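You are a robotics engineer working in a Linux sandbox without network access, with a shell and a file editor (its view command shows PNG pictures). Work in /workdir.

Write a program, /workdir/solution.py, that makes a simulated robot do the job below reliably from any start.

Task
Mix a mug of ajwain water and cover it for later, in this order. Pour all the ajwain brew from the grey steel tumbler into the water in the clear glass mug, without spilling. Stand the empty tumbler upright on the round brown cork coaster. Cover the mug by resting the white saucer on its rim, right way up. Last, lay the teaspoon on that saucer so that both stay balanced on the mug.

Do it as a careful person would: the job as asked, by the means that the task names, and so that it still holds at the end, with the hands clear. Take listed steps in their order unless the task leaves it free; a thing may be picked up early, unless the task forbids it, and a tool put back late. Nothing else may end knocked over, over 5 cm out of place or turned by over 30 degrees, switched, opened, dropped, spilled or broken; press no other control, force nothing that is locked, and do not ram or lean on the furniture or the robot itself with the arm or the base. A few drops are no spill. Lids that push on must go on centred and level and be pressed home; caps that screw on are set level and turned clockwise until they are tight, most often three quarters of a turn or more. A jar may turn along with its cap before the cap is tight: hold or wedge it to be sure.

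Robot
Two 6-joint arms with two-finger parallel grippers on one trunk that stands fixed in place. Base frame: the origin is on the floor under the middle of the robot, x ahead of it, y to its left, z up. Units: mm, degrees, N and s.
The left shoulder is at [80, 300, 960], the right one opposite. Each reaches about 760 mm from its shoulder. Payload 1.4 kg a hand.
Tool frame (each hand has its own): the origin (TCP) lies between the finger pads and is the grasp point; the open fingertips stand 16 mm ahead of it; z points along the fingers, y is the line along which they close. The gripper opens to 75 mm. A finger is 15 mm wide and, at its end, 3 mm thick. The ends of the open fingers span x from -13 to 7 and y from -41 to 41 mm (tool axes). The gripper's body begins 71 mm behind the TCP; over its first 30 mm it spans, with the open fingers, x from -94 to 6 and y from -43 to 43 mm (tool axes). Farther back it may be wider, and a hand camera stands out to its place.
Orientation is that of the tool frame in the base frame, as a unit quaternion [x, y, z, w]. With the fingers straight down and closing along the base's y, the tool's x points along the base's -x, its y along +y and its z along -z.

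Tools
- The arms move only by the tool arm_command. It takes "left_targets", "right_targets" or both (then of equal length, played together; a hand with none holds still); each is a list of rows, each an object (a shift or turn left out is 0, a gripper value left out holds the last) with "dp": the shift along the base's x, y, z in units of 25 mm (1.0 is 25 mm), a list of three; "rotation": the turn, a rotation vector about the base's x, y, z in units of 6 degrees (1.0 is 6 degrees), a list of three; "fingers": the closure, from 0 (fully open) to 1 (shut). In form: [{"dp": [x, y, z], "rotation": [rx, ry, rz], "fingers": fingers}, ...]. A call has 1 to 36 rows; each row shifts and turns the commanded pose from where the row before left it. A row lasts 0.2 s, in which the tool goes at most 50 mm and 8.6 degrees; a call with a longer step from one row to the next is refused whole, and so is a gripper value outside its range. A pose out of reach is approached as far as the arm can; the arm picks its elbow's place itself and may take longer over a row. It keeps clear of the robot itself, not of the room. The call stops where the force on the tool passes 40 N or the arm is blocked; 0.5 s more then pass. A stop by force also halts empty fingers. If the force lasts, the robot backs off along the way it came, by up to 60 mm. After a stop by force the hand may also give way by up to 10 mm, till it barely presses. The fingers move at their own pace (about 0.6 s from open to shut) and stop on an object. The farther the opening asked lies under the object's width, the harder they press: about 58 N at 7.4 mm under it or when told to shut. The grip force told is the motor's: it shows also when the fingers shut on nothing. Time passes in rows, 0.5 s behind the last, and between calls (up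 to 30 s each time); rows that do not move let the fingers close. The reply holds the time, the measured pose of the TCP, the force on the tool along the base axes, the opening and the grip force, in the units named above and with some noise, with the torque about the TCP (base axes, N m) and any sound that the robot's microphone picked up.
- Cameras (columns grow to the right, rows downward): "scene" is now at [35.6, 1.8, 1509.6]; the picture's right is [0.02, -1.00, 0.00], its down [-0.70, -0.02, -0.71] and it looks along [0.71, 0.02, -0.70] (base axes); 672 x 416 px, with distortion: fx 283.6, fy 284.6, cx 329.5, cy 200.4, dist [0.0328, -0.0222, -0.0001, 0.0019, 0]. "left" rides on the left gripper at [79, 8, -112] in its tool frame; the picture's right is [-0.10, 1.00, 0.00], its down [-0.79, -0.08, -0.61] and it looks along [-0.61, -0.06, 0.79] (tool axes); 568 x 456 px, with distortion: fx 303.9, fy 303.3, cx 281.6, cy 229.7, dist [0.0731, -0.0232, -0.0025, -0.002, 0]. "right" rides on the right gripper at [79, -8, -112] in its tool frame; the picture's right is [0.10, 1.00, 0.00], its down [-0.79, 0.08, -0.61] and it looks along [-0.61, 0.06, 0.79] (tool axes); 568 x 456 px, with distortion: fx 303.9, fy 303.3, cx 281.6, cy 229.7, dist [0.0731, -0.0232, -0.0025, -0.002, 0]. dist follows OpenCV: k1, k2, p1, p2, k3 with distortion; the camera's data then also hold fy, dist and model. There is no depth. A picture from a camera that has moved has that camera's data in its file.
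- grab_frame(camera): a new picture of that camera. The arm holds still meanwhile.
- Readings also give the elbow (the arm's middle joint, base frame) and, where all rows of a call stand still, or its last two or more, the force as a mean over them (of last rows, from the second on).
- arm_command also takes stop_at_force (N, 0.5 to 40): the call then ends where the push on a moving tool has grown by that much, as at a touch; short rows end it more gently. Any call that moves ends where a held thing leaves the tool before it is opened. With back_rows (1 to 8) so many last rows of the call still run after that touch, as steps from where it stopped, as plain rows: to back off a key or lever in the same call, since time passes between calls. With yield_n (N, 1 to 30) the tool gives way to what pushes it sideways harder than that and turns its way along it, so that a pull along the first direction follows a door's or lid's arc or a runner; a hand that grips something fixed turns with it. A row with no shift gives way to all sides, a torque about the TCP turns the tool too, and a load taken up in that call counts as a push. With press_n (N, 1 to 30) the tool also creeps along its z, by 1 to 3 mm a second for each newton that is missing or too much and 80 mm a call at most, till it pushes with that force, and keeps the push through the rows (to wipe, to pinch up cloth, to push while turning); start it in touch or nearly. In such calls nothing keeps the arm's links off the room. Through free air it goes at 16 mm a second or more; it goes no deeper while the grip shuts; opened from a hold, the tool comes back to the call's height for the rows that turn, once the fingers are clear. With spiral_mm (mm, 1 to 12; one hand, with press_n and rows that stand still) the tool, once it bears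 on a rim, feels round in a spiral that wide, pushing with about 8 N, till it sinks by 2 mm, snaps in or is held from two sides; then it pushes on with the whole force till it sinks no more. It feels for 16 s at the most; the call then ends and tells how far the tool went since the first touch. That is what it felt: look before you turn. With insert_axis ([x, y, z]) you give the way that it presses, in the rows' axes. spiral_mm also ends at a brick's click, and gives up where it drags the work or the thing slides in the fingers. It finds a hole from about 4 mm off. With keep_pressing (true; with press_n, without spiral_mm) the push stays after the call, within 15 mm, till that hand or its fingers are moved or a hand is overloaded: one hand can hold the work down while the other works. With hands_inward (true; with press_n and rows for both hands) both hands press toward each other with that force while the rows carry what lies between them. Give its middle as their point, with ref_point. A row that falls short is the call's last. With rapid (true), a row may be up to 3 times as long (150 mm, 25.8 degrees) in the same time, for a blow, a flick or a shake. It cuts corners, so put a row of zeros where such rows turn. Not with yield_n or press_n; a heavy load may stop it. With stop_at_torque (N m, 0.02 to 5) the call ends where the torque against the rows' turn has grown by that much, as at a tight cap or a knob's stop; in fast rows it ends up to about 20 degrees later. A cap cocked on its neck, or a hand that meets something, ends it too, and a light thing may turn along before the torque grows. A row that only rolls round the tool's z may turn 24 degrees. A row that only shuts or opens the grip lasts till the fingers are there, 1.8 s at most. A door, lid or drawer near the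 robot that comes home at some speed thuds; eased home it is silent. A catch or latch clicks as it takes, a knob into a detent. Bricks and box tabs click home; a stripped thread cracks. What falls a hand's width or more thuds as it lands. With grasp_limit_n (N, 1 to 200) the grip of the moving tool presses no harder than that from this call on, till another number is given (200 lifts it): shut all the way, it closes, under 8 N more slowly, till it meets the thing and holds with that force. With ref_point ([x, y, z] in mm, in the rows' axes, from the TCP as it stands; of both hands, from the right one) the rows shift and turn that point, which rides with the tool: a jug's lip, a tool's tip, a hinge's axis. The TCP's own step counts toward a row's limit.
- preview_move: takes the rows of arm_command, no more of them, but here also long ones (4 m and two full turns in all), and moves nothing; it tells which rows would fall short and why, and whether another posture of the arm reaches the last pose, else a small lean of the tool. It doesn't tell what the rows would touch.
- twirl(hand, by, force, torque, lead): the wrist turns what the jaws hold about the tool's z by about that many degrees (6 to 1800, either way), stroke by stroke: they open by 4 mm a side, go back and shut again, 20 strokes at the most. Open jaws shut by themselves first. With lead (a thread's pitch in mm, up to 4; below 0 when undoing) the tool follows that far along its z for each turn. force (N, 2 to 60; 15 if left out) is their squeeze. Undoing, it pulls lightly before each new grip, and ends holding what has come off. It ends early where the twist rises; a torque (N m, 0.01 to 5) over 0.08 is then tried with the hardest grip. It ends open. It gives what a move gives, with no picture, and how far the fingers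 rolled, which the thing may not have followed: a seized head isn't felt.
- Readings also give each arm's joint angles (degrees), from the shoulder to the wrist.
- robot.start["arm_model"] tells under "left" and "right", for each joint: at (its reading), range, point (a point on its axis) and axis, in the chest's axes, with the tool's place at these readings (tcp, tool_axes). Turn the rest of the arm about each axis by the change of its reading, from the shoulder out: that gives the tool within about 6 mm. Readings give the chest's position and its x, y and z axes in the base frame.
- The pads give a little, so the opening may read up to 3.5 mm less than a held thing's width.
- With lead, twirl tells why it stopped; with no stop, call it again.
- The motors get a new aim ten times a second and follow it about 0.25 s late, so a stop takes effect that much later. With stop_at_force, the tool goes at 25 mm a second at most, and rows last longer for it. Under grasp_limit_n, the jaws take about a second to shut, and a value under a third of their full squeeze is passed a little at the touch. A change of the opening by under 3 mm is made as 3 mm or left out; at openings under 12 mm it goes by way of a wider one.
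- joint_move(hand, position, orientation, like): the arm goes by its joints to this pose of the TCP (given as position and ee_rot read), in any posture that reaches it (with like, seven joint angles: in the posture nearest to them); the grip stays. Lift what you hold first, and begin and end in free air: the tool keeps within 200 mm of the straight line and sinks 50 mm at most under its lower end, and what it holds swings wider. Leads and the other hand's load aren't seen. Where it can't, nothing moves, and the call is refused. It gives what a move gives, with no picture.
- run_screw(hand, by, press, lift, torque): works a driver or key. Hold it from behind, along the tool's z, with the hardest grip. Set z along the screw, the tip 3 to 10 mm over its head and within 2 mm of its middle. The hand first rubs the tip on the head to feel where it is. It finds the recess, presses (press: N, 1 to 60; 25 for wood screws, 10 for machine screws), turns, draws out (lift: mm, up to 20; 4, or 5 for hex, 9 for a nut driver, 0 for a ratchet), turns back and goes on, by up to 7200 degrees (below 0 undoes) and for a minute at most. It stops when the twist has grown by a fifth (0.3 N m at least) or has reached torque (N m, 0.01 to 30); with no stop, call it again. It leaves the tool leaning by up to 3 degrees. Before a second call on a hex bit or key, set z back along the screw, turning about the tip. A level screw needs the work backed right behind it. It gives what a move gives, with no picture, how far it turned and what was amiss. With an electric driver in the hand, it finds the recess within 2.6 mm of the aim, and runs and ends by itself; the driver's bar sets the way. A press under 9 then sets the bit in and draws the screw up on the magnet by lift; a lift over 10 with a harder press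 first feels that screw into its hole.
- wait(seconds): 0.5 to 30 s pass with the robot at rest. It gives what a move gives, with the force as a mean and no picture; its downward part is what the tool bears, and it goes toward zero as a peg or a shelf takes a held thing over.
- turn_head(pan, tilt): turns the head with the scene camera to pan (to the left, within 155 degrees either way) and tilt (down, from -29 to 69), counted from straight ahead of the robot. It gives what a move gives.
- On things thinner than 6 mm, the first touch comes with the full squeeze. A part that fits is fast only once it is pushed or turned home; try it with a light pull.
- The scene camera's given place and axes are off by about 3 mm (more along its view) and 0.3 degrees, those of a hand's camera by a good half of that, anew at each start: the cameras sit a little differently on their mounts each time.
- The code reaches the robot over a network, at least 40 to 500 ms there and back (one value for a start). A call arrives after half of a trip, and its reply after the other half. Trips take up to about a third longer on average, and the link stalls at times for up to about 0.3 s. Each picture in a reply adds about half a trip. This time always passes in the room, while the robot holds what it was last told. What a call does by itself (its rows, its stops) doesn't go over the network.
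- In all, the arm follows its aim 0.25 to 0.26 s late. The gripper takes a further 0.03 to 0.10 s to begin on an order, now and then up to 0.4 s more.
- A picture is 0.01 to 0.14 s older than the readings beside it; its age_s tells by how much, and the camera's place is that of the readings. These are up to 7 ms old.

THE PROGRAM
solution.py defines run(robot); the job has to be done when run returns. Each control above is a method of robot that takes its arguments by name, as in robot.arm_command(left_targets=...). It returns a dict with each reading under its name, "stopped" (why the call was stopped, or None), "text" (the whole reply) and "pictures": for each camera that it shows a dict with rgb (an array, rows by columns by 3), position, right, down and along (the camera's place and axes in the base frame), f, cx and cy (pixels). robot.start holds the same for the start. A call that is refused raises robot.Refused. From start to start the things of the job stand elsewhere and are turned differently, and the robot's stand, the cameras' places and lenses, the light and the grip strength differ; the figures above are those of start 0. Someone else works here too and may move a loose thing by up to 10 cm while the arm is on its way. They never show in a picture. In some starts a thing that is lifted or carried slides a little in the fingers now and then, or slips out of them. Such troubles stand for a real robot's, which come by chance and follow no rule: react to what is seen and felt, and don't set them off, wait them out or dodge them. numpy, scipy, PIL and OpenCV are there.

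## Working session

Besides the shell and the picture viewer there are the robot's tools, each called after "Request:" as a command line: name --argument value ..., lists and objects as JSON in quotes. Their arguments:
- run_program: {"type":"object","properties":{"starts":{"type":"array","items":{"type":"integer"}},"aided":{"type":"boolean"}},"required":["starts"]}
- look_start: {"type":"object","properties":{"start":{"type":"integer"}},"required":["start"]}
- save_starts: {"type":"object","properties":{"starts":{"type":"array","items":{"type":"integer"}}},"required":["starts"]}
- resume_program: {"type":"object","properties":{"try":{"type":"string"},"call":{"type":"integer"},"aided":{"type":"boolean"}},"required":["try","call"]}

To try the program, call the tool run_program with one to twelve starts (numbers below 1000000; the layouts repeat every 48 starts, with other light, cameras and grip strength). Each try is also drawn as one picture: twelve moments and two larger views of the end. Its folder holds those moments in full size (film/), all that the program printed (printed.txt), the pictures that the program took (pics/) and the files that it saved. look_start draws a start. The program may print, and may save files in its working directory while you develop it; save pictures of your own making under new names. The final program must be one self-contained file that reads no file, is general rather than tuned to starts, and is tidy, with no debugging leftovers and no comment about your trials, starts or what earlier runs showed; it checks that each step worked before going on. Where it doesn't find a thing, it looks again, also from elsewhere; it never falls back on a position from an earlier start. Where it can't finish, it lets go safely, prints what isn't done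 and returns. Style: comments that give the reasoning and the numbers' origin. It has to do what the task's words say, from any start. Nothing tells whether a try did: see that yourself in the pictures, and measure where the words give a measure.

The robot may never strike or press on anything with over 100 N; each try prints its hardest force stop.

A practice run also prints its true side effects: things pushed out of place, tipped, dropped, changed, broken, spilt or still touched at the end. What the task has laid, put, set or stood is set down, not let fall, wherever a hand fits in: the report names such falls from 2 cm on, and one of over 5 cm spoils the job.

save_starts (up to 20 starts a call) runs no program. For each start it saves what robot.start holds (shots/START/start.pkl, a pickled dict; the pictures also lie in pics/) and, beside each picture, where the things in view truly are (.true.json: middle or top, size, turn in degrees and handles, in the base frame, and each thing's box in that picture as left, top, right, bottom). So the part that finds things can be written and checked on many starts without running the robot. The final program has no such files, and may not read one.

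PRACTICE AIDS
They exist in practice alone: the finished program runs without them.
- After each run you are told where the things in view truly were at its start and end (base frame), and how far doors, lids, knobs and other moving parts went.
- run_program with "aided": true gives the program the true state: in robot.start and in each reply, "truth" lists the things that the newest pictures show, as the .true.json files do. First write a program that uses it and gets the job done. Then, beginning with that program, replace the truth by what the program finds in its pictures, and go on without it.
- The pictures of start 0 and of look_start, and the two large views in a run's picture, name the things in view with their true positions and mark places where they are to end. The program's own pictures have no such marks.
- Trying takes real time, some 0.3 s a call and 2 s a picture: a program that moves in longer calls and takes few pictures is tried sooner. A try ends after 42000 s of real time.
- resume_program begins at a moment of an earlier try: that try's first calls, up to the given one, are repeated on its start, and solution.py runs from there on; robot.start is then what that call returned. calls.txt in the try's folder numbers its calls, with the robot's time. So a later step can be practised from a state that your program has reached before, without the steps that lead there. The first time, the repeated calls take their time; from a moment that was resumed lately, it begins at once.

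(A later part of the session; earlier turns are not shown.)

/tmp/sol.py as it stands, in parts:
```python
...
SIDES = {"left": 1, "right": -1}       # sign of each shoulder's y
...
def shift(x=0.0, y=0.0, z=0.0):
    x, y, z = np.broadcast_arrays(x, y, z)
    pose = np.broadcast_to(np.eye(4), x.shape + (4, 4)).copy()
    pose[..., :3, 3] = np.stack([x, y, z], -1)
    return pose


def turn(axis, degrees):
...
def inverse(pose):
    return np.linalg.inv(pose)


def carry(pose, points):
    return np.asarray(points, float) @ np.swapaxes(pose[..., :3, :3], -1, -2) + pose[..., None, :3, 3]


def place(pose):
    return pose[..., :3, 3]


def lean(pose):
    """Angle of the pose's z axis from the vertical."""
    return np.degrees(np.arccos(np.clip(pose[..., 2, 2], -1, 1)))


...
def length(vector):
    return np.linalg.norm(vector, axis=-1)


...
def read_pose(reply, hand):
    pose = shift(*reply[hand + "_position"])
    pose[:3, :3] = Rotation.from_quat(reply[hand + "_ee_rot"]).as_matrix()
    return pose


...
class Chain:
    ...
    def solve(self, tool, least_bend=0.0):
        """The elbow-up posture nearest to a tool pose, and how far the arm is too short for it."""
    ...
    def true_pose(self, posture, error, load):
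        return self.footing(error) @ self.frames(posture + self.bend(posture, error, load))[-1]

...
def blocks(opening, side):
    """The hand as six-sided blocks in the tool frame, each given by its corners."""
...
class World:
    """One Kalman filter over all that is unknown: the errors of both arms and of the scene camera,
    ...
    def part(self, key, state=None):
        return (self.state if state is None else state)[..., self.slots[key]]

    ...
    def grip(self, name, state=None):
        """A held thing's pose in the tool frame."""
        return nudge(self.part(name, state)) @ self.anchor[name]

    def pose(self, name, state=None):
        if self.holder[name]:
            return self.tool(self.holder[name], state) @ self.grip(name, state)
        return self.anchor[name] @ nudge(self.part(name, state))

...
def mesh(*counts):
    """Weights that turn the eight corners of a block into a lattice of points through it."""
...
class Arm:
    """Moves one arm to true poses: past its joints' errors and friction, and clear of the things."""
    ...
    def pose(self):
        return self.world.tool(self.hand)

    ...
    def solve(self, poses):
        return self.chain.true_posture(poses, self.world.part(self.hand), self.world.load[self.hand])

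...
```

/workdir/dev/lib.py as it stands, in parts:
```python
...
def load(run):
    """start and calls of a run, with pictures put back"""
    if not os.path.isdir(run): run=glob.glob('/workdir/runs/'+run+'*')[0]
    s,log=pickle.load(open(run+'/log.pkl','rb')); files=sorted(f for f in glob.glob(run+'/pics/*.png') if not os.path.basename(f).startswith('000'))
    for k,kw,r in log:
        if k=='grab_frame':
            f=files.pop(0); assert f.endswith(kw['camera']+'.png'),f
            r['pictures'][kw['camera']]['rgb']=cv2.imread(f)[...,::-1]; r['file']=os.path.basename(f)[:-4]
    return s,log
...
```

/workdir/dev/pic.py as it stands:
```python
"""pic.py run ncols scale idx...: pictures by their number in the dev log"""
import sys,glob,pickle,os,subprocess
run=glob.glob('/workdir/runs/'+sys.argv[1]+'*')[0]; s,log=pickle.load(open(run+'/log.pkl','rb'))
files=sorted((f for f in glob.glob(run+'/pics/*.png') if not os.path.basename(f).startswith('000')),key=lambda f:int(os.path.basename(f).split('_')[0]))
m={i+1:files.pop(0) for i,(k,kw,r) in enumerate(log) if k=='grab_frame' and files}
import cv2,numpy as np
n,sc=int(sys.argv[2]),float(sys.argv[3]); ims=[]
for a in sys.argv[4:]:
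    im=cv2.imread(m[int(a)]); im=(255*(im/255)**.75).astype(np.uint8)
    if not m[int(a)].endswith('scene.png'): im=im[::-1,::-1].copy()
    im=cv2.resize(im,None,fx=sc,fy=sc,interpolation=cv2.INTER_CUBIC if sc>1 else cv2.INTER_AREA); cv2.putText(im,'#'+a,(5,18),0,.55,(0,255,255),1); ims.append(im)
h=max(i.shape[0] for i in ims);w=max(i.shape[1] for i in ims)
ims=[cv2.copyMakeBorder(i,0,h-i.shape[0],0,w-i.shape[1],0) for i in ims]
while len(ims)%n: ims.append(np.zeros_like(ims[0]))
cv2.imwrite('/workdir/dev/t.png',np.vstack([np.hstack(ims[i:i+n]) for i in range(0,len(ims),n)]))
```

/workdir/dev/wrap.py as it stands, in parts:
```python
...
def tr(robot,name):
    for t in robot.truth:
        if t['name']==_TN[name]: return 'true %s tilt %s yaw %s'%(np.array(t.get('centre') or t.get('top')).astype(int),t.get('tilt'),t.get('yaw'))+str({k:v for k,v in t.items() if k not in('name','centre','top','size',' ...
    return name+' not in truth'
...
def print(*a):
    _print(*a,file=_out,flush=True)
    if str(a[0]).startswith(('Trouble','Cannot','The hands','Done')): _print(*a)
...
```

```bash
cd /workdir; echo == 22; awk '/PICK saucer/{f=1} f' runs/042_start22/dev.txt | cut -c1-140 | head -75; grep -h RAKE runs/042*/dev.txt; grep -v "Done" dev/all48.txt | cut -c1-250; wc -l dev/all48.txt
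```

```text
== 22
PICK saucer right 1
     #143 scene sau+ coa+ tum+ mug+ tea+
     #144 right sau+
     #147 scene sau+ coa+ tum+ mug+ tea+
     #148 right sau+
 412 #149 line    r err [-0.1  0.1  1.3 -0.1 -0.4 -0.1] w 22.6 | est [ 696.3 -306.3  920.3] 0 | 
 412 #149 settle  r err [-0.1  0.1  1.3 -0.1 -0.4 -0.1] w 22.6 | est [ 696.3 -306.3  920.3] 0 | 
 413 #150 jaws0   r  w 1.8 | est [ 696.3 -306.3  920.3] 0 | 
 416 #151 line    r err [-1.5  0.2 -2.7  0.1  0.4  0.1] w 1.8 | est [ 697.8 -306.   953.8] 1 | 
     #152 grip  sau w1.8 [ 0. -1.  1. -6.  1. -1.]  lean 5
fetch saucer 0.5456089666203326 0 False
     #154 grip  sau w1.3 [-0.  0.  1. -1.  0. -1.]  lean 1
     #155 scene sau+ coa+ tum+ tea+  find-mug?
     #156 right sau+ mug+ d[-0.1 -0.9  3.5 -7.   1.7 -1.7]
 426 #157 line    r err [ -2.1   0.3 -13.   -0.7   1.3   0.3] w 1.3 | est [ 742.7  -62.6 1018.9] 2 | 
SET saucer [754.7 -59.8 998.9] lean 0 pitch 21
 427 #158 line    r err [-1.1  0.2  0.3  0.2  0.   0. ] w 1.3 | est [ 753.6  -59.6 1017.2] 0 | 
 427 #158 settle  r err [-1.1  0.2  0.3  0.2  0.   0. ] w 1.3 | est [ 753.6  -59.6 1017.2] 0 | 
 429 #159 line    r err [-0.2 -0.9  2.   0.2 -0.5 -0.2] w 1.3 | est [ 754.7  -60.9 1009.6] 1 | 
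 432 #161 jaws22  r  w 22.4 | est [ 754.7  -60.9 1008.9] 0 | 
 435 #162 line    r err [-1.8 -1.5 -5.  -0.2  0.3 -0. ] w 22.4 | est [ 754.7  -60.9 1008.9] 0 | 
     #165 scene sau+ coa+ tum+ mug+ tea+
     #166 scene sau+ coa+ tum+ mug+ tea+
fetch teaspoon 95.52264281742623 95.52264281742623 False
PICK teaspoon right 0
     #169 scene coa+ tum+  find-tea?
     #170 right sau+ coa+ tum+ mug+ tea+
     #172 scene sau+ coa+ tum+  find-tea?
     #173 right sau+ mug+ tea+
 470 #176 line    r err [-1.7 -0.   2.5 -0.1 -0.5  0. ] w 30.4 | est [500.4  -0.1 917. ] 0 yaw 29 | 
 474 #179 settle  r err [ 0.8  0.2  1.7  0.1 -0.3  0. ] w 30.4 | est [500.4  -0.1 917. ] 0 yaw 29 | 
 475 #180 line    r err [ 0.8  0.4  4.3  0.3 -0.4 -0.1] w 30.4 | est [500.4  -0.1 917. ] 0 yaw 29 | 
 477 #181 jaws0   r  w 7.5 | est [500.4  -0.1 917. ] 0 yaw 29 | 
 479 #182 line    r err [-2.   0.2 -0.3  0.1  0.5  0.4] w 7.3 | est [499.4   0.9 948.2] 1 yaw 29 | 
fetch teaspoon 58.2765431663269 0 False
fetch teaspoon 58.2765431663269 95.4765431663269 False
     #186 scene sau+ coa+ tum+ mug+
     #187 right sau+
 491 #188 line    r err [ 0.2 -0.8 -1.2 -0.   0.2 -0.3] w 7.3 | est [ 731.   -69.2 1061. ] 12 yaw 19 | 
SET teaspoon [ 746.3  -62.7 1033.5] lean 12 pitch 27
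 493 #189 line    r err [-1.5 -0.1  0.   0.2 -0.   0.1] w 7.3 | est [ 743.4  -63.3 1048.4] 12 yaw 19 | 
 493 #189 settle  r err [-1.5 -0.1  0.   0.2 -0.   0.1] w 7.3 | est [ 743.4  -63.3 1048.4] 12 yaw 19 | 
 495 #190 line    r err [  2.4   0.6 -13.8  -0.2   0.2  -0.1] w 7.3 | est [ 747.4  -62.7 1024.3] 12 yaw 19 | 
 497 #192 jaws30  r  w 30.2 | est [ 748.7  -62.2 1015.9] 0 yaw 19 | 
 500 #193 line    r err [ -2.7  -1.7 -13.2  -0.5   1.6   0. ] w 30.2 | est [ 748.7  -62.2 1015.9] 0 yaw 19 | 
     #196 scene sau- find-sau? coa+ tum+ mug+0.75
     #198 scene sau- find-sau? coa+ tum+ mug+0.75
     #200 scene sau- find-sau? coa+ tum+ mug+0.73
     #202 scene sau- find-sau? coa+ tum+ mug+
     #204 scene sau- find-sau? coa+ tum+ mug+
     #207 left  tum+  find-sau?
     #209 left  coa+ tum+ mug+0.70  find-sau?
     #211 left  coa+ tum+  find-sau?
     #213 left  sau- find-sau? coa+ tum+ mug+
     #215 left  sau- find-sau? mug+
     #217 left   find-sau?
     #220 right coa+ tum-  find-sau?
     #222 right sau- find-sau? mug+
     #224 right sau- find-sau? mug+
     #226 right sau- find-sau? coa+ tum+0.69
     #228 right sau- find-sau? coa+ mug+
     #230 right  find-sau?
Trouble: cannot find the saucer.
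     #232 scene sau- find-sau? coa+ tum+ mug+0.73
     #234 scene sau- find-sau? coa+ tum+ mug+0.75
     #236 scene sau- find-sau? coa+ tum+ mug+
     #238 scene sau- find-sau? coa+ tum+ mug+
     #240 scene sau- find-sau? coa+ tum+ mug+
     #243 left  tum+  find-sau?
     #245 left  coa+ tum+ mug+  find-sau?
     #247 left  coa+ tum+  find-sau?
     #249 left  sau- find-sau? coa+ tum+ mug+
     #251 left  sau- find-sau? mug+
     #253 left   find-sau?
     #256 right coa+ tum-  find-sau?
RAKE [ 563.3 -117.9] -75 -> [ 506.5 -131.1] -77 edge 387
RAKE [ 488.  -221.5] 103 -> [ 445.9 -219.9] 87 edge 388
RAKE [ 481.5 -222.8] 104 -> [ 442.1 -216.3] 85 edge 387
RAKE [ 501.8 -114.2] 62 -> [ 450.8 -100.9] 60 edge 383
48 dev/all48.txt
```

```bash
cd /workdir; awk '/^fetch/{f=1} f' runs/042_start40/dev.txt | cut -c1-140 | head -48; grep -E "^(24|40|22|25) " dev/all48.txt; grep -h "^fetch\|PICK\|SET" runs/039_start216/dev.txt | head -20 | tr '\n' ';'; echo;  grep -h "^fetch\|PICK\|SET" runs/040_start232/dev.txt | head -20| tr '\n' ';'
```

```text
fetch tumbler 58.201053985089935 7.915817164990008 False
PICK tumbler left 0
     #35 scene sau+ coa+ tum+ mug+ tea+
     #36 left  sau+ coa+ tum+ mug+ tea+
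     #38 scene sau+ coa+ tum+ mug+ tea+
     #39 left  sau+ coa- tum+ mug+
 117 #41 line    l err [ 0.8  0.8 -0.1  0.2  0.2 -0.1] w 74.9 | est [451.4 162.6 957.1] 0 | 
 117 #41 settle  l err [ 0.8  0.8 -0.1  0.2  0.2 -0.1] w 74.9 | est [451.4 162.6 957.1] 0 | 
 119 #42 jaws0   l  w 69.5 | est [451.4 162.6 957.1] 0 | 
 121 #43 line    l err [ 0.9  0.1  2.5 -0.1 -0.5  0.1] w 69.5 | est [453.5 163.4 989.6] 1 | 
     #44 grip  tum w69.5 [ 1.  0. -5.  0. -2. -1.] d12 h30 p30 lean 2
fetch tumbler 13.139249792833038 0 False
     #46 grip  tum w69.5 [ 0.  0. -1. -0.  0.  0.] d12 h30 p29 lean 0
     #47 scene sau+ coa+ mug+0.73
     #48 left  sau- coa+ tum+ mug- find-mug? d[ 0.8  0.  -5.7  0.3 -1.3 -0.6]
 129 #49 line    l err [-0.5  0.1 -1.7  0.1  0.1  0.2] w 69.5 | est [394.6   0.6 992. ] 0 | 
water -0.02 -0.15
     #52 left  sau+ tum+ mug+ tea+0.63 d[ 1.2 -0.2 -4.1  0.4 -1.3 -0.7]
     #53 grip  tum w69.5 [ 0. -0.  0.  0. -0. -0.] d11 h31 p29 lean 45
     #55 grip  tum w69.5 [-0.  0.  0.  0. -1. -0.] d11 h31 p30 lean 60
     #57 grip  tum w69.5 [-0. -0. -1.  0. -0. -0.] d11 h31 p30 lean 83
     #59 grip  tum w69.5 [ 0.  0. -0. -0. -1.  0.] d12 h30 p31 lean 105
     #65 grip  tum w69.5 [ 0.  0.  0. -0.  1.  0.] d12 h31 p30 lean 1
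water -0.04 -0.43
fetch tumbler 536.2427535307932 0 False
fetch tumbler 10.0 206.03368627941057 True
     #68 grip  tum w69.5 [-0.  0. -0. -0. -0.  0.] d12 h31 p30 lean 0
 208 #69 line    l err [ 0.7  0.4 -0.4  0.1  0.3 -0.4] w 69.5 | est [500.7 150.4 981.1] 0 | 
SET tumbler [500. 150. 910.] lean 0 pitch 30
 210 #70 line    l err [-2.   0.4 -3.  -0.1  0.2 -0. ] w 69.5 | est [498.  150.4 961.5] 0 | 
 211 #71 settle  l err [-0.5  0.8 -3.4  0.1  0.5  0.3] w 69.5 | est [499.6 150.8 961.1] 0 | 
 213 #72 line    l err [ 2.4 -1.2  4.5 -0.3 -1.2 -0.2] w 69.5 | est [502.2 148.8 959. ] 1 | 
 215 #74 jaws75  l  w 74.9 | est [503.2 148.6 956.5] 0 | 
 218 #75 line    l err [-3.   0.3 -2.5 -0.   0.5  0.3] w 74.9 | est [503.2 148.6 956.5] 0 | 
 220 #76 line    l err [-1.4  0.2  0.3  0.2  0.1 -0.1] w 74.9 | est [503.2 148.6 956.5] 0 | 
fetch tumbler 206.4733988458457 206.4733988458457 False
PICK tumbler left 2
 243 #77 jaws75  l  w 74.9 | est [503.2 148.6 956.5] 0 | 
     #79 scene sau+ coa+ tum+ mug+0.74 tea+
     #80 left  sau+ coa+ tum+ mug+ tea+
     #82 scene sau+ coa+ tum+ mug+0.73 tea+
     #83 left  sau+ tum+ mug-
 255 #84 line    l err [ 1.1  0.5  1.7 -0.1 -0.3  0.1] w 74.9 | est [506.2 148.7 956.6] 0 | 
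 256 #85 settle  l err [ 1.1 -0.4  0.6  0.  -0.2 -0.1] w 74.9 | est [506.2 148.7 956.6] 0 | 
 258 #86 jaws0   l  w 65.9 | est [506.2 148.7 956.6] 0 | 
 261 #87 line    l err [ 0.9  0.3  2.3  0.1 -0.1  0.1] w 65.9 | est [507.5 149.  988. ] 0 | 
     #88 grip  tum w65.9 [-3.  0.  3.  0.  2. -1.] d1 h50 p20 lean 2
fetch tumbler 119.65165432109382 0 False
22 43s 267 259 tum:R2 168 168 <spin 88 wet 15 el 21> 2 [off 0 lean 0 sl 23 gap 69] 98 tea:L0 0 [off 360 lean 0 sl 44 gap 62] 2 sau:R1 1 102 tea:R0 64 64 [off 10 lean 12 sl 7 gap 100] Done.  x 475(+4) 503(-52) 694(+4)
24 59s 294 23r tum:L0 inf 23r [off 257 lean 0 sl 60 gap 45] 309 tum:R2 167 167 <spin 88 wet 15 el 22> inf 30r [off 257 lean 0 sl 14 gap 52] 124 tum:L1 94 94 [off 12 lean 10 sl 6 gap 100] 2 sau:R1 1 116 tea:R0 64 64 [off 10 lean 12 sl 8 gap 100] Done.
25 47s 279 60 tum:R0 8 <spin 58 wet 34 el 43> 868 1r [off 331 lean 0 sl 66 gap 74] 288 tum:R2 198 198 [off 24 lean 10 sl 2 gap 41] 3 sau:R0 1 50 tea:R6 6 [off 0 lean 4 sl 45 gap 100] Done.  x 377(-86) 535(-184) 374(-45)
40 75s 280 58 tum:L0 8 <spin 68 wet 29 el 45> 386 10r [off 292 lean 0 sl 49 gap 78] 199 tum:L2 109 109 [off 0 lean 10 sl 7 gap 9] 70 tea:R21 13 [off 328 lean 0 sl 23 gap 100] 2 sau:R1 1 11 tea:L15 8 [off 0 lean 4 sl 27 gap 76] Done. HANDLE 15 tumbler
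fetch tumbler 7.5555629809262115 248.57818490571236 True;PICK tumbler left 0;fetch tumbler inf 0 False;fetch tumbler 8.17465573895058 227.8857886333224 True;SET tumbler [500. -90. 910.] lean 0 pitch 28;fetch tumbler 282.1790502196052 232.17905021960516 False;PICK tumbler right 1;fetch tumbler inf 0 False;fetch tumbler -0.3088028425987641 232.86986839843996 True;fetch tumbler 61.03520920938322 0 False;fetch tumbler 61.03520920938322 248.68419593302514 False;fetch tumbler inf 0 False;fetch tumbler 86.55150957918123 259.3935215297523 True;SET tumbler [500.  180.  915.4] lean 12 pitch 26;fetch tumbler 256.61829994946174 256.61829994946174 False;PICK tumbler left 2;fetch tumbler 251.17925221485166 251.17925221485166 False;PICK tumbler left 2;fetch tumbler 211.3155281753847 0 False;fetch tumbler 211.3155281753847 249.47649921128175 False;
fetch tumbler 58.10993783592052 7.840108972288409 False;PICK tumbler left 0;fetch tumbler 20.900172769826373 0 False;fetch tumbler 342.9131005533036 0 False;fetch tumbler 10.0 197.81859909859085 True;SET tumbler [500. 150. 910.] lean 0 pitch 29;fetch tumbler 196.81484210030783 196.81484210030783 False;PICK tumbler left 1;fetch tumbler 241.40647493109114 0 False;fetch tumbler 241.40647493109114 199.62814454425657 False;SET tumbler [740.   34.4 932.3] lean 10 pitch 15;fetch teaspoon 67.50290901457883 10.19477061191642 False;PICK teaspoon right 21;fetch teaspoon 15.316027472570047 0 False;SET teaspoon [500. 180. 910.] lean 0 pitch 39;fetch saucer 1.648339685135062 0.7847235150600285 False;PICK saucer right 0;fetch saucer 0.8066321588686848 0 False;SET saucer [586.5  15.6 999.2] lean 0 pitch 21;fetch teaspoon 11.714931827382324 10.034692589045562 False;
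```

```bash
cd /workdir/dev; cat ends.py; python - <<'E'
from lib import *
ims=[]
for r in ('042_start22','042_start24','042_start40'):
    fs=sorted(glob.glob(f'/workdir/runs/{r}/film/*')); print([os.path.basename(f) for f in fs][-4:])
E
python pic.py 042_start22 3 1 187 213 222
```

```text
"""ends.py run [starts]: crops of the last scene picture round the things"""
import glob,os,sys,cv2,numpy as np
ims=[]
for run in sorted(glob.glob('/workdir/runs/%s_start*'%sys.argv[1])):
    if len(sys.argv)>2 and run.split('start')[-1] not in sys.argv[2:]: continue
    f=sorted(glob.glob(run+'/pics/*scene.png'),key=lambda f:int(os.path.basename(f).split('_')[0]))[-1]
    im=cv2.imread(f); g=cv2.GaussianBlur(im.min(2),(0,0),7)[110:260,240:480]; y,x=np.unravel_index(g.argmax(),g.shape); x+=240;y+=110
    im=(255*(im/255)**.8).astype(np.uint8)[y-40:y+65,max(x-150,0):max(x-150,0)+200]
    im=cv2.resize(im,None,fx=2.3,fy=2.3,interpolation=cv2.INTER_CUBIC); cv2.putText(im,run.split('start')[-1],(5,18),0,.6,(0,255,255),1); ims.append(im)
n=3
while len(ims)%n: ims.append(np.zeros_like(ims[0]))
cv2.imwrite('/workdir/dev/t.png',np.vstack([np.hstack(ims[i:i+n]) for i in range(0,len(ims),n)]))
['08_923s.png', '09_1004s.png', '10_1008s.png', '11_1085s.png']
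['08_615s.png', '09_623s.png', '10_663s.png', '11_695s.png']
['08_160s.png', '09_207s.png', '10_251s.png', '11_304s.png']Traceback (most recent call last):
  File "/workdir/dev/pic.py", line 9, in <module>
    im=cv2.imread(m[int(a)]); im=(255*(im/255)**.75).astype(np.uint8)
                  ~^^^^^^^^
KeyError: 187
```

View /workdir/dev/t.png

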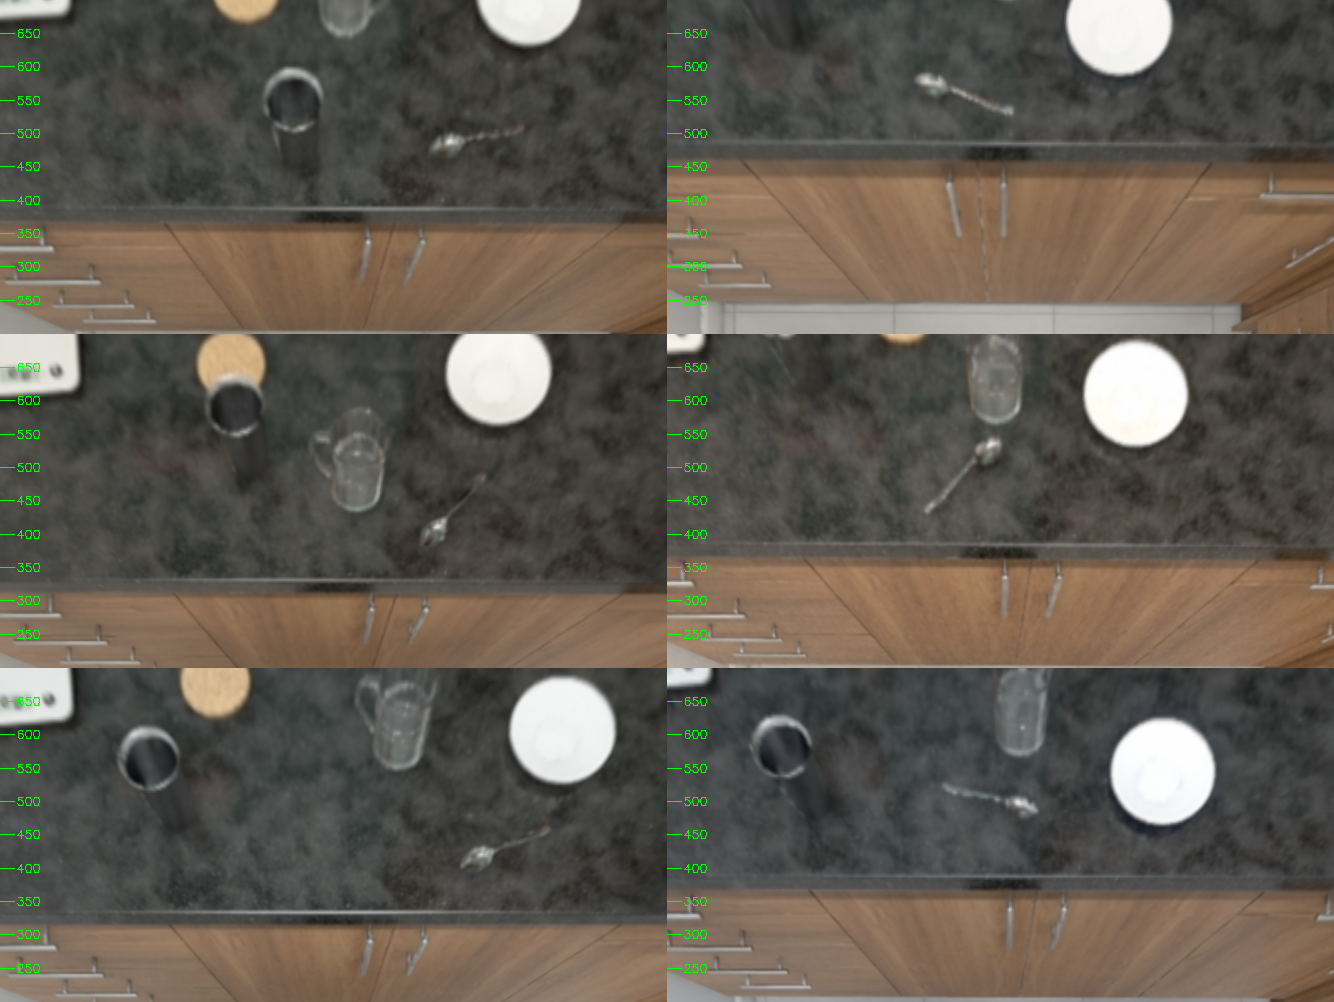

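```bash
cd /workdir/dev; cat pic.py; awk '/^fetch/{f=1} f' ../runs/042_start40/dev.txt | cut -c1-140 | sed -n 48,58p; ls ../runs/042_start22/ ; ls ../runs/042_start22/pics | wc -l;  ls ../runs/042_start22/pics/*.png | tail -12 | xargs -n1 basename | tr '\n' ' '; cat ../runs/042_start22/calls.txt | sed -n 186,197p | cut -c1-100
```

```text
"""pic.py run ncols scale idx...: pictures by their number in the dev log"""
import sys,glob,pickle,os,subprocess
run=glob.glob('/workdir/runs/'+sys.argv[1]+'*')[0]; s,log=pickle.load(open(run+'/log.pkl','rb'))
files=sorted((f for f in glob.glob(run+'/pics/*.png') if not os.path.basename(f).startswith('000')),key=lambda f:int(os.path.basename(f).split('_')[0]))
m={i+1:files.pop(0) for i,(k,kw,r) in enumerate(log) if k=='grab_frame' and files}
import cv2,numpy as np
n,sc=int(sys.argv[2]),float(sys.argv[3]); ims=[]
for a in sys.argv[4:]:
    im=cv2.imread(m[int(a)]); im=(255*(im/255)**.75).astype(np.uint8)
    if not m[int(a)].endswith('scene.png'): im=im[::-1,::-1].copy()
    im=cv2.resize(im,None,fx=sc,fy=sc,interpolation=cv2.INTER_CUBIC if sc>1 else cv2.INTER_AREA); cv2.putText(im,'#'+a,(5,18),0,.55,(0,255,255),1); ims.append(im)
h=max(i.shape[0] for i in ims);w=max(i.shape[1] for i in ims)
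ims=[cv2.copyMakeBorder(i,0,h-i.shape[0],0,w-i.shape[1],0) for i in ims]
while len(ims)%n: ims.append(np.zeros_like(ims[0]))
cv2.imwrite('/workdir/dev/t.png',np.vstack([np.hstack(ims[i:i+n]) for i in range(0,len(ims),n)]))
fetch tumbler 119.65165432109382 0 False
fetch tumbler 119.65165432109382 205.25115133155384 False
     #91 grip  tum w66.2 [  5.   0. -12.  -0.  32.   1.] d13 h67 p-12 lean 26
     #92 scene sau+ mug+ tea+  find-coa?
     #93 left  coa+ tum+ d[ 2.3  0.2 -4.6  0.2 -4.   0.9]
fetch tumbler inf 0 False
fetch tumbler inf 194.2345770386409 False
Trouble: neither arm can take the tumbler to its place.
fetch tumbler inf 0 False
fetch tumbler inf 194.2345770386409 False
Trouble: neither arm can take the tumbler to its place.
calls.txt
dev.txt
film
film.png
log.pkl
pics
printed.txt
snap.pkl
solution.py
386
459_left.png 461_left.png 463_left.png 465_left.png 467_left.png 469_left.png 472_right.png 474_right.png 476_right.png 479_right.png 481_right.png 483_right.png 186 489.4 s grab_frame
187 489.7 s grab_frame
188 491.1 s arm_command
189 493.0 s arm_command
190 495.0 s arm_command
191 496.3 s arm_command
192 497.5 s arm_command
193 500.5 s arm_command
194 505.6 s arm_command
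195 510.4 s arm_command
196 510.5 s grab_frame
197 511.9 s turn_head
```

View /workdir/runs/042_start22/film.png

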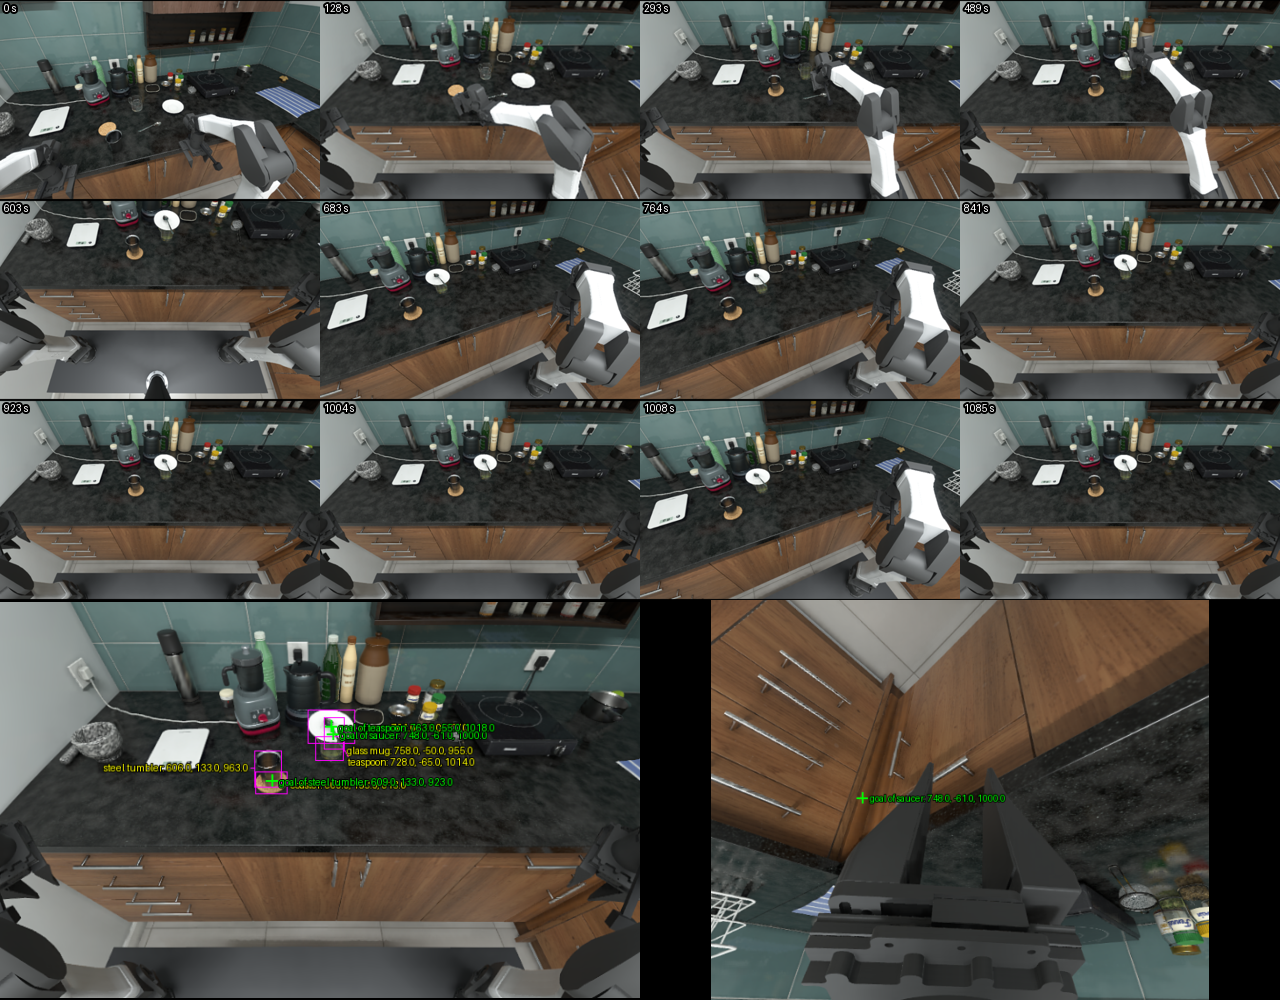

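```bash
cd /workdir/dev; sed -i "s|run=glob.glob('/workdir/runs/'+sys.argv\[1\]+'\*')\[0\]|run=sorted(glob.glob('/workdir/runs/'+sys.argv[1]+'*'))[0]|" pic.py; sed -i "s|run=glob.glob('/workdir/runs/'+run+'\*')\[0\]|run=sorted(glob.glob('/workdir/runs/'+run+'*'))[0]|" lib.py; cat c42.py; python c42.py 042_start22 right 183 194; echo; python c42.py 042_start22 right 152 163
```

```text
from lib import *
run='/workdir/runs/'+sys.argv[1]; hand=sys.argv[2]; a,b=int(sys.argv[3]),int(sys.argv[4])
s,log=pickle.load(open(run+'/log.pkl','rb')); w=World(s); ch=w.chain[hand]; print(ch.links, ch.low, ch.high)
cmd=None
for i,(k,kw,r) in enumerate(log,1):
    if k=='joint_move' and kw['hand']==hand:
        cmd=shift(*kw['position']); cmd[:3,:3]=Rotation.from_quat(kw['orientation']).as_matrix()
    if k=='arm_command' and hand+'_targets' in kw and isinstance(r,dict):
        tr=[]
        for x in kw[hand+'_targets']:
            cmd=cmd.copy(); cmd[:3,3]+=np.array(x.get('dp',[0,0,0]))*25; cmd[:3,:3]=Rotation.from_rotvec(np.array(x.get('rotation',[0,0,0]))*6.,degrees=True).as_matrix()@cmd[:3,:3]
            tr.append(ch.solve(cmd)[0][1:4])
        if a<=i<=b:
            p=ch.solve(read_pose(r,hand))[0]; q,short=ch.solve(cmd)
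            print(i,'t',r['clock'],'cmd',q[1:4],'is',p[1:4],'lead',(q-p)[1:4],'joints',r[hand+'_joint angles'][1:5],'STOP' if r['stopped'] else '')
            if len(sys.argv)>5: print('     ',np.array(tr)[:,:2].round(1).tolist())
        if r['stopped']: cmd=read_pose(r,hand)
[np.float64(20.000999975001257), np.float64(264.02130595843965), np.float64(252.2139171417786), np.float64(73.97729848101109)] [-148.   -177.99   16.    -74.24  -88.   -118.  ] [173.    28.01 161.23 101.76  88.   118.  ]
184 t 488.9 cmd [-45.02  30.92  38.52] is [-46.1   32.24  38.22] lead [ 1.07 -1.32  0.3 ] joints [43.8, 0.0, 46.3, 24.2] 
188 t 491.1 cmd [-44.15  29.9   38.72] is [-45.06  31.04  38.61] lead [ 0.91 -1.14  0.11] joints [44.8, 0.0, 45.1, 24.7] 
189 t 493.0 cmd [-39.32  24.37  39.41] is [-41.04  27.06  38.21] lead [ 1.72 -2.69  1.2 ] joints [48.9, 0.0, 40.9, 24.4] 
190 t 495.0 cmd [-40.09  30.34  34.96] is [-40.82  31.86  33.56] lead [ 0.74 -1.52  1.4 ] joints [49.2, 0.0, 45.5, 19.9] 
191 t 496.3 cmd [-39.99  30.41  35.25] is [-40.95  31.76  34.66] lead [ 0.96 -1.34  0.59] joints [49.0, 0.0, 45.6, 20.9] 
192 t 497.5 cmd [-39.99  30.41  35.25] is [-40.86  31.56  34.79] lead [ 0.87 -1.14  0.46] joints [49.0, 0.0, 45.5, 20.9] 
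193 t 500.5 cmd [-47.55  33.35  40.3 ] is [-46.9   34.6   39.56] lead [-0.65 -1.25  0.74] joints [43.1, 0.0, 48.4, 25.7] 
194 t 505.6 cmd [-74.08  63.08  57.84] is [-73.54  63.19  57.16] lead [-0.53 -0.12  0.68] joints [16.4, 0.0, 76.9, 43.5] 

[np.float64(20.000999975001257), np.float64(264.02130595843965), np.float64(252.2139171417786), np.float64(73.97729848101109)] [-148.   -177.99   16.    -74.24  -88.   -118.  ] [173.    28.01 161.23 101.76  88.   118.  ]
153 t 423.5 cmd [-55.99  64.24   5.5 ] is [-56.03  65.8    9.36] lead [ 0.04 -1.56 -3.86] joints [33.9, 0.0, 79.6, -4.5] 
157 t 426.2 cmd [-57.83  67.57   3.38] is [-56.09  68.51   7.32] lead [-1.74 -0.94 -3.94] joints [33.9, 0.0, 82.3, -6.5] 
158 t 427.8 cmd [-53.55  64.95   1.3 ] is [-53.63  66.69   5.13] lead [ 0.08 -1.74 -3.83] joints [36.3, 0.0, 80.5, -8.6] 
159 t 429.9 cmd [-52.73  67.84  -0.56] is [-53.06  68.2    2.56] lead [ 0.33 -0.36 -3.12] joints [36.9, 0.0, 82.1, -11.3] 
160 t 431.1 cmd [-51.86  68.51   2.38] is [-53.02  68.57   2.2 ] lead [ 1.16 -0.06  0.18] joints [37.0, 0.0, 82.4, -11.6] 
161 t 432.3 cmd [-51.86  68.51   2.38] is [-52.98  69.08   1.98] lead [ 1.12 -0.58  0.4 ] joints [37.0, 0.0, 82.9, -11.7] 
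162 t 435.1 cmd [-63.67  81.93  -0.69] is [-63.05  82.21  -0.64] lead [-0.61 -0.28 -0.05] joints [26.9, 0.0, 96.0, -14.3] 
163 t 440.3 cmd [-80.78  82.74  42.  ] is [-80.71  83.14  41.22] lead [-0.07 -0.4   0.77] joints [9.2, 0.0, 97.0, 27.4] 
```

```bash
cd /workdir/dev; cat > c52.py <<'E'
from lib import *
def trace(run,hand):
    s,log=pickle.load(open(run+'/log.pkl','rb')); w=World(s); ch=w.chain[hand]; cmd=None; out=[]
    for i,(k,kw,r) in enumerate(log,1):
        if k=='joint_move' and kw['hand']==hand:
            cmd=shift(*kw['position']); cmd[:3,:3]=Rotation.from_quat(kw['orientation']).as_matrix(); out.append((i,'SYNC'))
        if k=='arm_command' and hand+'_targets' in kw and isinstance(r,dict):
            me=99; moved=False
            for x in kw[hand+'_targets']:
                cmd=cmd.copy(); cmd[:3,3]+=np.array(x.get('dp',[0,0,0]))*25; cmd[:3,:3]=Rotation.from_rotvec(np.array(x.get('rotation',[0,0,0]))*6.,degrees=True).as_matrix()@cmd[:3,:3]
                me=min(me,ch.solve(cmd)[0][2]); moved|='rotation' in x
            if moved:
                p=ch.solve(read_pose(r,hand))[0]; q=ch.solve(cmd)[0]; prev=last if 'last' in dir() else p
                d=q[2]-p[2]-.75*np.sign(p[2]-prev[2]); rad=-d*129*np.sin(np.radians(p[2]))*np.pi/180
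                if abs(p[2]-prev[2])>1.5: out.append((i,'e%.0f/%.0f %+.1f'%(p[2],me,rad)))
                last=p
    return out
if __name__=='__main__':
  for run,hand in [a.split(':') for a in sys.argv[1:]]:
    print(run,hand,' '.join('#%d %s;'%o for o in trace('/workdir/runs/'+run,hand)[:75]))
E
python c52.py 042_start22:right 042_start24:left 042_start9:right
```

```text
042_start22 right #2 SYNC; #7 e82/74 +1.5; #25 e61/61 -0.4; #26 e45/44 -0.0; #29 e23/24 -1.3; #31 e65/24 +0.3; #33 e33/32 +0.2; #35 e54/32 -0.4; #36 e83/56 +0.3; #41 e68/68 -1.4; #42 e58/57 -0.4; #45 e100/59 +0.6; #48 e93/92 -0.1; #53 e89/88 +0.7; #55 e72/71 +0.1; #59 e75/72 +4.4; #63 e79/74 +4.2; #67 e75/73 +2.0; #69 e28/25 +2.0; #72 e39/25 +3.3; #74 e35/35 -0.2; #76 e33/32 +0.7; #80 e38/32 +2.0; #81 e49/36 +2.1; #82 e82/48 +1.4; #85 e65/64 +1.1; #90 e45/44 +1.0; #91 e47/44 +1.3; #94 e60/48 +2.2; #95 e65/60 +2.1; #96 e78/66 +1.5; #97 e83/78 +0.6; #100 e69/68 -0.1; #101 e51/50 +0.8; #105 e57/50 +0.7; #106 e82/58 +1.3; #107 e76/75 +0.5; #108 e83/75 +1.5; #118 e105/84 +0.7; #120 e82/82 -0.4; #142 e63/62 +0.4; #145 e85/62 +0.2; #146 e109/86 +1.7; #149 e100/99 +0.6; #151 e97/96 +2.1; #153 e66/64 +1.7; #157 e69/66 +3.5; #158 e67/65 +2.0; #159 e68/65 +2.3; #162 e82/70 +2.3; #168 e50/50 -0.3; #171 e66/53 +2.9; #176 e101/63 +0.9; #182 e97/96 +0.3; #184 e32/31 +0.7; #189 e27/24 +2.0; #190 e32/25 +2.7; #193 e35/31 +2.6; #194 e63/36 +1.7; #195 e83/63 +1.4; #219 e66/66 -0.3; #225 e46/45 +0.7; #229 e44/44 -0.5; #231 e83/45 +0.6; #255 e67/66 +0.4; #261 e46/45 -0.0; #265 e47/45 +1.9; #267 e84/47 +1.4; #291 e67/66 +0.6; #293 e65/65 -1.4; #295 e67/65 +2.1; #297 e45/45 -1.0; #303 e83/46 +0.7; #327 e66/66 -0.5; #333 e46/45 -0.4;
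042_start24 left #1 SYNC; #6 e82/45 +1.1; #9 e50/50 -1.4; #11 e41/41 -0.3; #15 e42/39 +0.7; #17 e76/43 +0.3; #34 e39/39 -1.5; #37 e84/40 +0.2; #40 e82/81 -0.3; #41 e74/73 +0.7; #46 e68/67 +1.0; #48 e89/69 +2.3; #51 e92/89 +1.8; #55 e98/94 +0.8; #57 e77/77 -0.9; #119 e70/70 -0.9; #122 e113/72 +2.8; #125 e108/99 -0.5; #130 e102/99 +0.3; #132 e53/52 +1.3; #137 e16/14 +0.8; #139 e21/15 +1.9; #142 e43/20 +1.1; #143 e53/44 +1.0; #144 e66/53 +1.7; #145 e79/66 +1.1; #156 e60/59 +0.1; #158 e63/59 +2.3; #160 e59/58 +0.3; #162 e33/32 +0.1; #164 e39/32 +2.2; #166 e80/39 +0.6; #177 e60/59 +0.2; #179 e63/59 +2.0; #181 e59/58 +0.1; #183 e34/32 +1.3; #185 e80/33 +0.1; #196 e60/59 +0.3; #198 e63/59 +2.3; #200 e59/58 -0.1; #202 e33/32 -0.2; #204 e80/33 +0.7; #215 e60/59 +0.0; #217 e63/59 +1.6; #219 e59/58 +0.4; #221 e32/32 -0.4; #223 e80/33 +0.5; #234 e60/59 +0.3; #236 e63/59 +1.7; #238 e59/58 +0.1; #240 e33/32 -0.1; #242 e80/33 +0.7; #253 e60/59 +0.2; #255 e63/59 +1.6; #257 e59/58 -0.2; #259 e32/32 -0.4; #261 e80/33 +0.1; #272 e60/59 -0.3; #274 e63/59 +2.0; #276 e59/58 -0.1; #278 e32/32 -0.3; #280 e80/33 +0.8;
042_start9 right #2 SYNC; #7 e82/74 +1.0; #22 e65/64 +0.1; #23 e51/51 -0.1; #25 e56/51 +1.7; #27 e53/53 -1.5; #28 e50/50 -0.9; #30 e37/35 +0.7; #32 e58/36 +2.7; #33 e82/56 +0.6; #90 e53/52 +1.2; #93 e77/52 +1.3; #94 e103/78 +2.0; #98 e91/91 -0.8; #103 e89/88 +1.3; #105 e99/83 +2.1; #111 e101/98 +1.9; #114 e109/99 +0.4; #115 e82/82 -0.0; #119 e80/81 -1.8; #124 e84/79 -0.1; #125 e94/85 -0.9; #126 e89/89 -0.8; #127 e82/81 -0.1; #130 e73/72 -1.0; #133 e68/67 -0.3; #137 e98/67 +1.1; #140 e93/93 -0.6; #142 e25/24 +0.1; #146 e24/24 -0.6; #147 e19/18 -0.4; #149 e26/20 +0.4; #152 e16/15 +0.1; #153 e46/16 +0.9; #154 e82/47 +0.3;
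```

```bash
cd /workdir/dev; cat > c53.py <<'E'
from lib import *
rows=[]
for run in sorted(glob.glob('/workdir/runs/03[6-9]*')+glob.glob('/workdir/runs/04[0-2]*')):
    if not os.path.exists(run+'/log.pkl'): continue
    s,log=pickle.load(open(run+'/log.pkl','rb')); w=World(s)
    for hand in SIDES:
        ch=w.chain[hand]; cmd=None; prev=None
        for i,(k,kw,r) in enumerate(log,1):
            if not isinstance(r,dict): continue
            mine=k=='arm_command' and hand+'_targets' in kw
            if k=='joint_move' and kw['hand']==hand:
                cmd=shift(*kw['position']); cmd[:3,:3]=Rotation.from_quat(kw['orientation']).as_matrix(); prev=None
            if not mine or cmd is None: continue
            moved=False; tr=[]
            for x in kw[hand+'_targets']:
                cmd=cmd.copy(); cmd[:3,3]+=np.array(x.get('dp',[0,0,0]))*25; cmd[:3,:3]=Rotation.from_rotvec(np.array(x.get('rotation',[0,0,0]))*6.,degrees=True).as_matrix()@cmd[:3,:3]; moved|='rotation' in x
                tr.append(cmd)
            P=read_pose(r,hand); p=ch.solve(P)[0]; q=ch.solve(cmd)[0]; wd=r[hand+'_grip_width']; heavy=r[hand+'_grip_force']>5 and not 3.2<wd<14
            if r['stopped']: cmd=P; prev=None; continue
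            if moved and prev is not None and not heavy and not prev[2] and place(P)[2]>940 and prev[3]>935:
                Q=np.vstack([prev[1],ch.solve(np.array(tr))[0]]); d=np.diff(Q,axis=0); mono=np.abs(d.sum(0))/(np.abs(d).sum(0)+1e-9)
                rows.append(np.r_[p,p-prev[0],prev[1]-prev[0],q-p,mono,length(p-prev[0])])
            prev=(p,q,heavy,place(P)[2])
np.save('leads.npy',np.array(rows)); print(len(rows))
E
python c53.py; cat > c54.py <<'E'
from lib import *
R=np.load('leads.npy'); p,dq,l0,l1,mono,L=R[:,:6],R[:,6:12],R[:,12:18],R[:,18:24],R[:,24:30],R[:,30]
S=Arm.STICTION
for j in (1,2,3):
  for nm,sel in (('short',L<15),('long',L>=15)):
   for en,es in (('el<40',p[:,2]<40),('el>40',p[:,2]>=40)):
    o='j%d %s %s'%(j,nm,en)
    for sg in (1,-1):
        m=sel&es&(sg*dq[:,j]>.7)&(mono[:,j]>.95)
        rev=m&(sg*l0[:,j]<-.5*S[j]); same=m&(sg*l0[:,j]>.5*S[j])
        for t,k in (('rev',rev),('same',same)):
            if k.sum()>5:
                ex=l0[k,j]-np.sign(l0[k,j])*S[j]; b=np.polyfit(ex,l1[k,j],1)
                o+=' | %+d %s n%d mean %+.2f sd %.2f slope %.2f'%(sg,t,k.sum(),l1[k,j].mean(),l1[k,j].std(),b[0])
    print(o)
E
python c54.py
```

```text
3517
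j1 short el<40 | +1 rev n12 mean +0.51 sd 0.71 slope 0.97 | +1 same n47 mean +1.08 sd 0.57 slope 0.69 | -1 rev n23 mean -0.48 sd 0.50 slope 0.44 | -1 same n20 mean -1.28 sd 0.46 slope 0.35
j1 short el>40 | +1 rev n14 mean +0.57 sd 0.32 slope 0.38 | +1 same n71 mean +0.60 sd 0.22 slope 0.48 | -1 rev n145 mean -0.77 sd 0.24 slope -0.08 | -1 same n89 mean -0.89 sd 0.25 slope 0.61
j1 long el<40 | +1 rev n43 mean +0.49 sd 0.50 slope -0.23 | +1 same n135 mean +0.70 sd 0.41 slope 0.63 | -1 rev n16 mean -0.70 sd 0.31 slope 0.42 | -1 same n15 mean -0.58 sd 0.31 slope -0.05
j1 long el>40 | +1 rev n275 mean +0.46 sd 0.23 slope 0.25 | +1 same n220 mean +0.63 sd 0.28 slope 0.34 | -1 rev n364 mean -0.56 sd 0.33 slope -0.02 | -1 same n536 mean -0.48 sd 0.26 slope 0.32
j2 short el<40 | +1 rev n27 mean -0.62 sd 0.81 slope 0.30 | +1 same n31 mean +0.80 sd 0.92 slope 0.45 | -1 rev n16 mean +0.21 sd 1.22 slope 0.75 | -1 same n52 mean -1.40 sd 1.09 slope 0.70
j2 short el>40 | +1 rev n61 mean +0.10 sd 0.51 slope 0.17 | +1 same n80 mean +0.45 sd 0.35 slope 0.18 | -1 rev n40 mean -0.44 sd 0.32 slope 0.52 | -1 same n65 mean -0.75 sd 0.37 slope 0.32
j2 long el<40 | +1 rev n10 mean -0.31 sd 0.61 slope 0.60 | -1 rev n25 mean -0.14 sd 0.94 slope 1.49 | -1 same n110 mean -0.77 sd 0.99 slope 1.38
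j2 long el>40 | +1 rev n430 mean +0.12 sd 0.38 slope 0.16 | +1 same n194 mean +0.34 sd 0.63 slope 0.59 | -1 rev n142 mean -0.38 sd 0.35 slope 0.53 | -1 same n267 mean -0.63 sd 0.65 slope 0.96
j3 short el<40 | +1 rev n20 mean -0.20 sd 0.71 slope 0.75 | +1 same n36 mean +0.68 sd 0.71 slope 0.65 | -1 rev n14 mean +0.31 sd 0.66 slope 0.18 | -1 same n38 mean -0.69 sd 0.76 slope 0.35
j3 short el>40 | +1 rev n70 mean +0.24 sd 0.31 slope 0.06 | +1 same n75 mean +0.50 sd 0.43 slope 0.07 | -1 rev n45 mean -0.26 sd 0.47 slope 0.10 | -1 same n69 mean -0.35 sd 0.45 slope 0.36
j3 long el<40 | +1 rev n39 mean +0.26 sd 0.47 slope -0.43 | +1 same n24 mean +0.75 sd 0.72 slope 0.78 | -1 rev n12 mean +0.24 sd 0.35 slope 0.16 | -1 same n48 mean -0.43 sd 0.44 slope 0.24
j3 long el>40 | +1 rev n118 mean +0.29 sd 0.30 slope -0.04 | +1 same n361 mean +0.49 sd 0.50 slope 0.77 | -1 rev n314 mean -0.22 sd 0.37 slope 0.20 | -1 same n312 mean -0.45 sd 0.34 slope 0.32
```

```bash
cd /workdir/dev; cat > c55.py <<'E'
from lib import *
run='/workdir/runs/042_start40'; s,log=pickle.load(open(run+'/log.pkl','rb')); snap=pickle.load(open(run+'/snap.pkl','rb')); w=World(s); w.__dict__.update(snap[91][1])
hand='left'; ch=w.chain[hand]; cmd=None
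M=shift(591,15,910)@turn('z',84.); handle=carry(M,[[r,0,z] for r,z in ((45,75),(55,75),(62,68),(64,58),(64,48),(62,38),(55,30),(45,26))])
print('mug est',place(w.pose('mug')))
for i,(k,kw,r) in enumerate(log,1):
    if k=='joint_move' and kw['hand']==hand:
        cmd=shift(*kw['position']); cmd[:3,:3]=Rotation.from_quat(kw['orientation']).as_matrix()
    if k=='arm_command' and hand+'_targets' in kw:
        for n,x in enumerate(kw[hand+'_targets']):
            cmd=cmd.copy(); cmd[:3,3]+=np.array(x.get('dp',[0,0,0]))*25; cmd[:3,:3]=Rotation.from_rotvec(np.array(x.get('rotation',[0,0,0]))*6.,degrees=True).as_matrix()@cmd[:3,:3]
            if i in (89,90) and n%2==0:
                q=ch.solve(cmd)[0]; q[3]+=1; T=ch.true_pose(q,w.part(hand),.8); P=T@w.grip('tumbler'); l=carry(inverse(P),handle)
                g=np.hypot(np.maximum(length(l[:,:2])-np.interp(l[:,2],[0,93],[26,38]),0),np.maximum(-l[:,2],0)).min()-5
                pts=carry(T,(mesh(6,4,6)@blocks(66,1)).reshape(-1,3))
                print(i,place(P).round(),'lean %.0f tumbler-handle %.0f hand-handle %.0f'%(lean(P),g,length(pts[:,None]-handle).min()-5))
        if i in (87,89,90): print('force',r['left_wrist_force'],r['left_grip_width'])
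E
python c55.py; python pic.py 042_start40 3 .75 88 91 92
```

```text
mug est [583.44  15.9  909.32]
force [0.7, -0.5, -3.5] 65.9
89 [513. 148. 958.] lean 1 tumbler-handle 77 hand-handle 100
89 [512. 148. 970.] lean 1 tumbler-handle 79 hand-handle 104
89 [512. 148. 992.] lean 1 tumbler-handle 82 hand-handle 113
89 [ 511.  148. 1022.] lean 1 tumbler-handle 92 hand-handle 130
89 [ 520.  142. 1036.] lean 2 tumbler-handle 89 hand-handle 130
89 [ 556.  124. 1043.] lean 1 tumbler-handle 67 hand-handle 112
89 [ 584.  110. 1044.] lean 2 tumbler-handle 57 hand-handle 102
89 [ 604.   99. 1045.] lean 3 tumbler-handle 55 hand-handle 98
89 [ 614.   94. 1044.] lean 3 tumbler-handle 53 hand-handle 97
89 [ 615.   94. 1043.] lean 3 tumbler-handle 53 hand-handle 96
force [-4.3, 2.4, -3.5] 66.2
90 [ 615.   94. 1041.] lean 2 tumbler-handle 51 hand-handle 94
90 [ 626.   88. 1041.] lean 3 tumbler-handle 51 hand-handle 95
90 [ 646.   76. 1042.] lean 4 tumbler-handle 56 hand-handle 101
90 [ 671.   64. 1044.] lean 5 tumbler-handle 70 hand-handle 89
90 [ 693.   53. 1045.] lean 6 tumbler-handle 87 hand-handle 70
90 [ 698.   50. 1031.] lean 7 tumbler-handle 83 hand-handle 55
90 [699.  50. 998.] lean 7 tumbler-handle 73 hand-handle 41
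90 [699.  50. 961.] lean 6 tumbler-handle 65 hand-handle 33
90 [699.  50. 949.] lean 6 tumbler-handle 62 hand-handle 24
90 [699.  50. 948.] lean 6 tumbler-handle 62 hand-handle 23
force [0.1, -0.3, 0.3] 66.2
```

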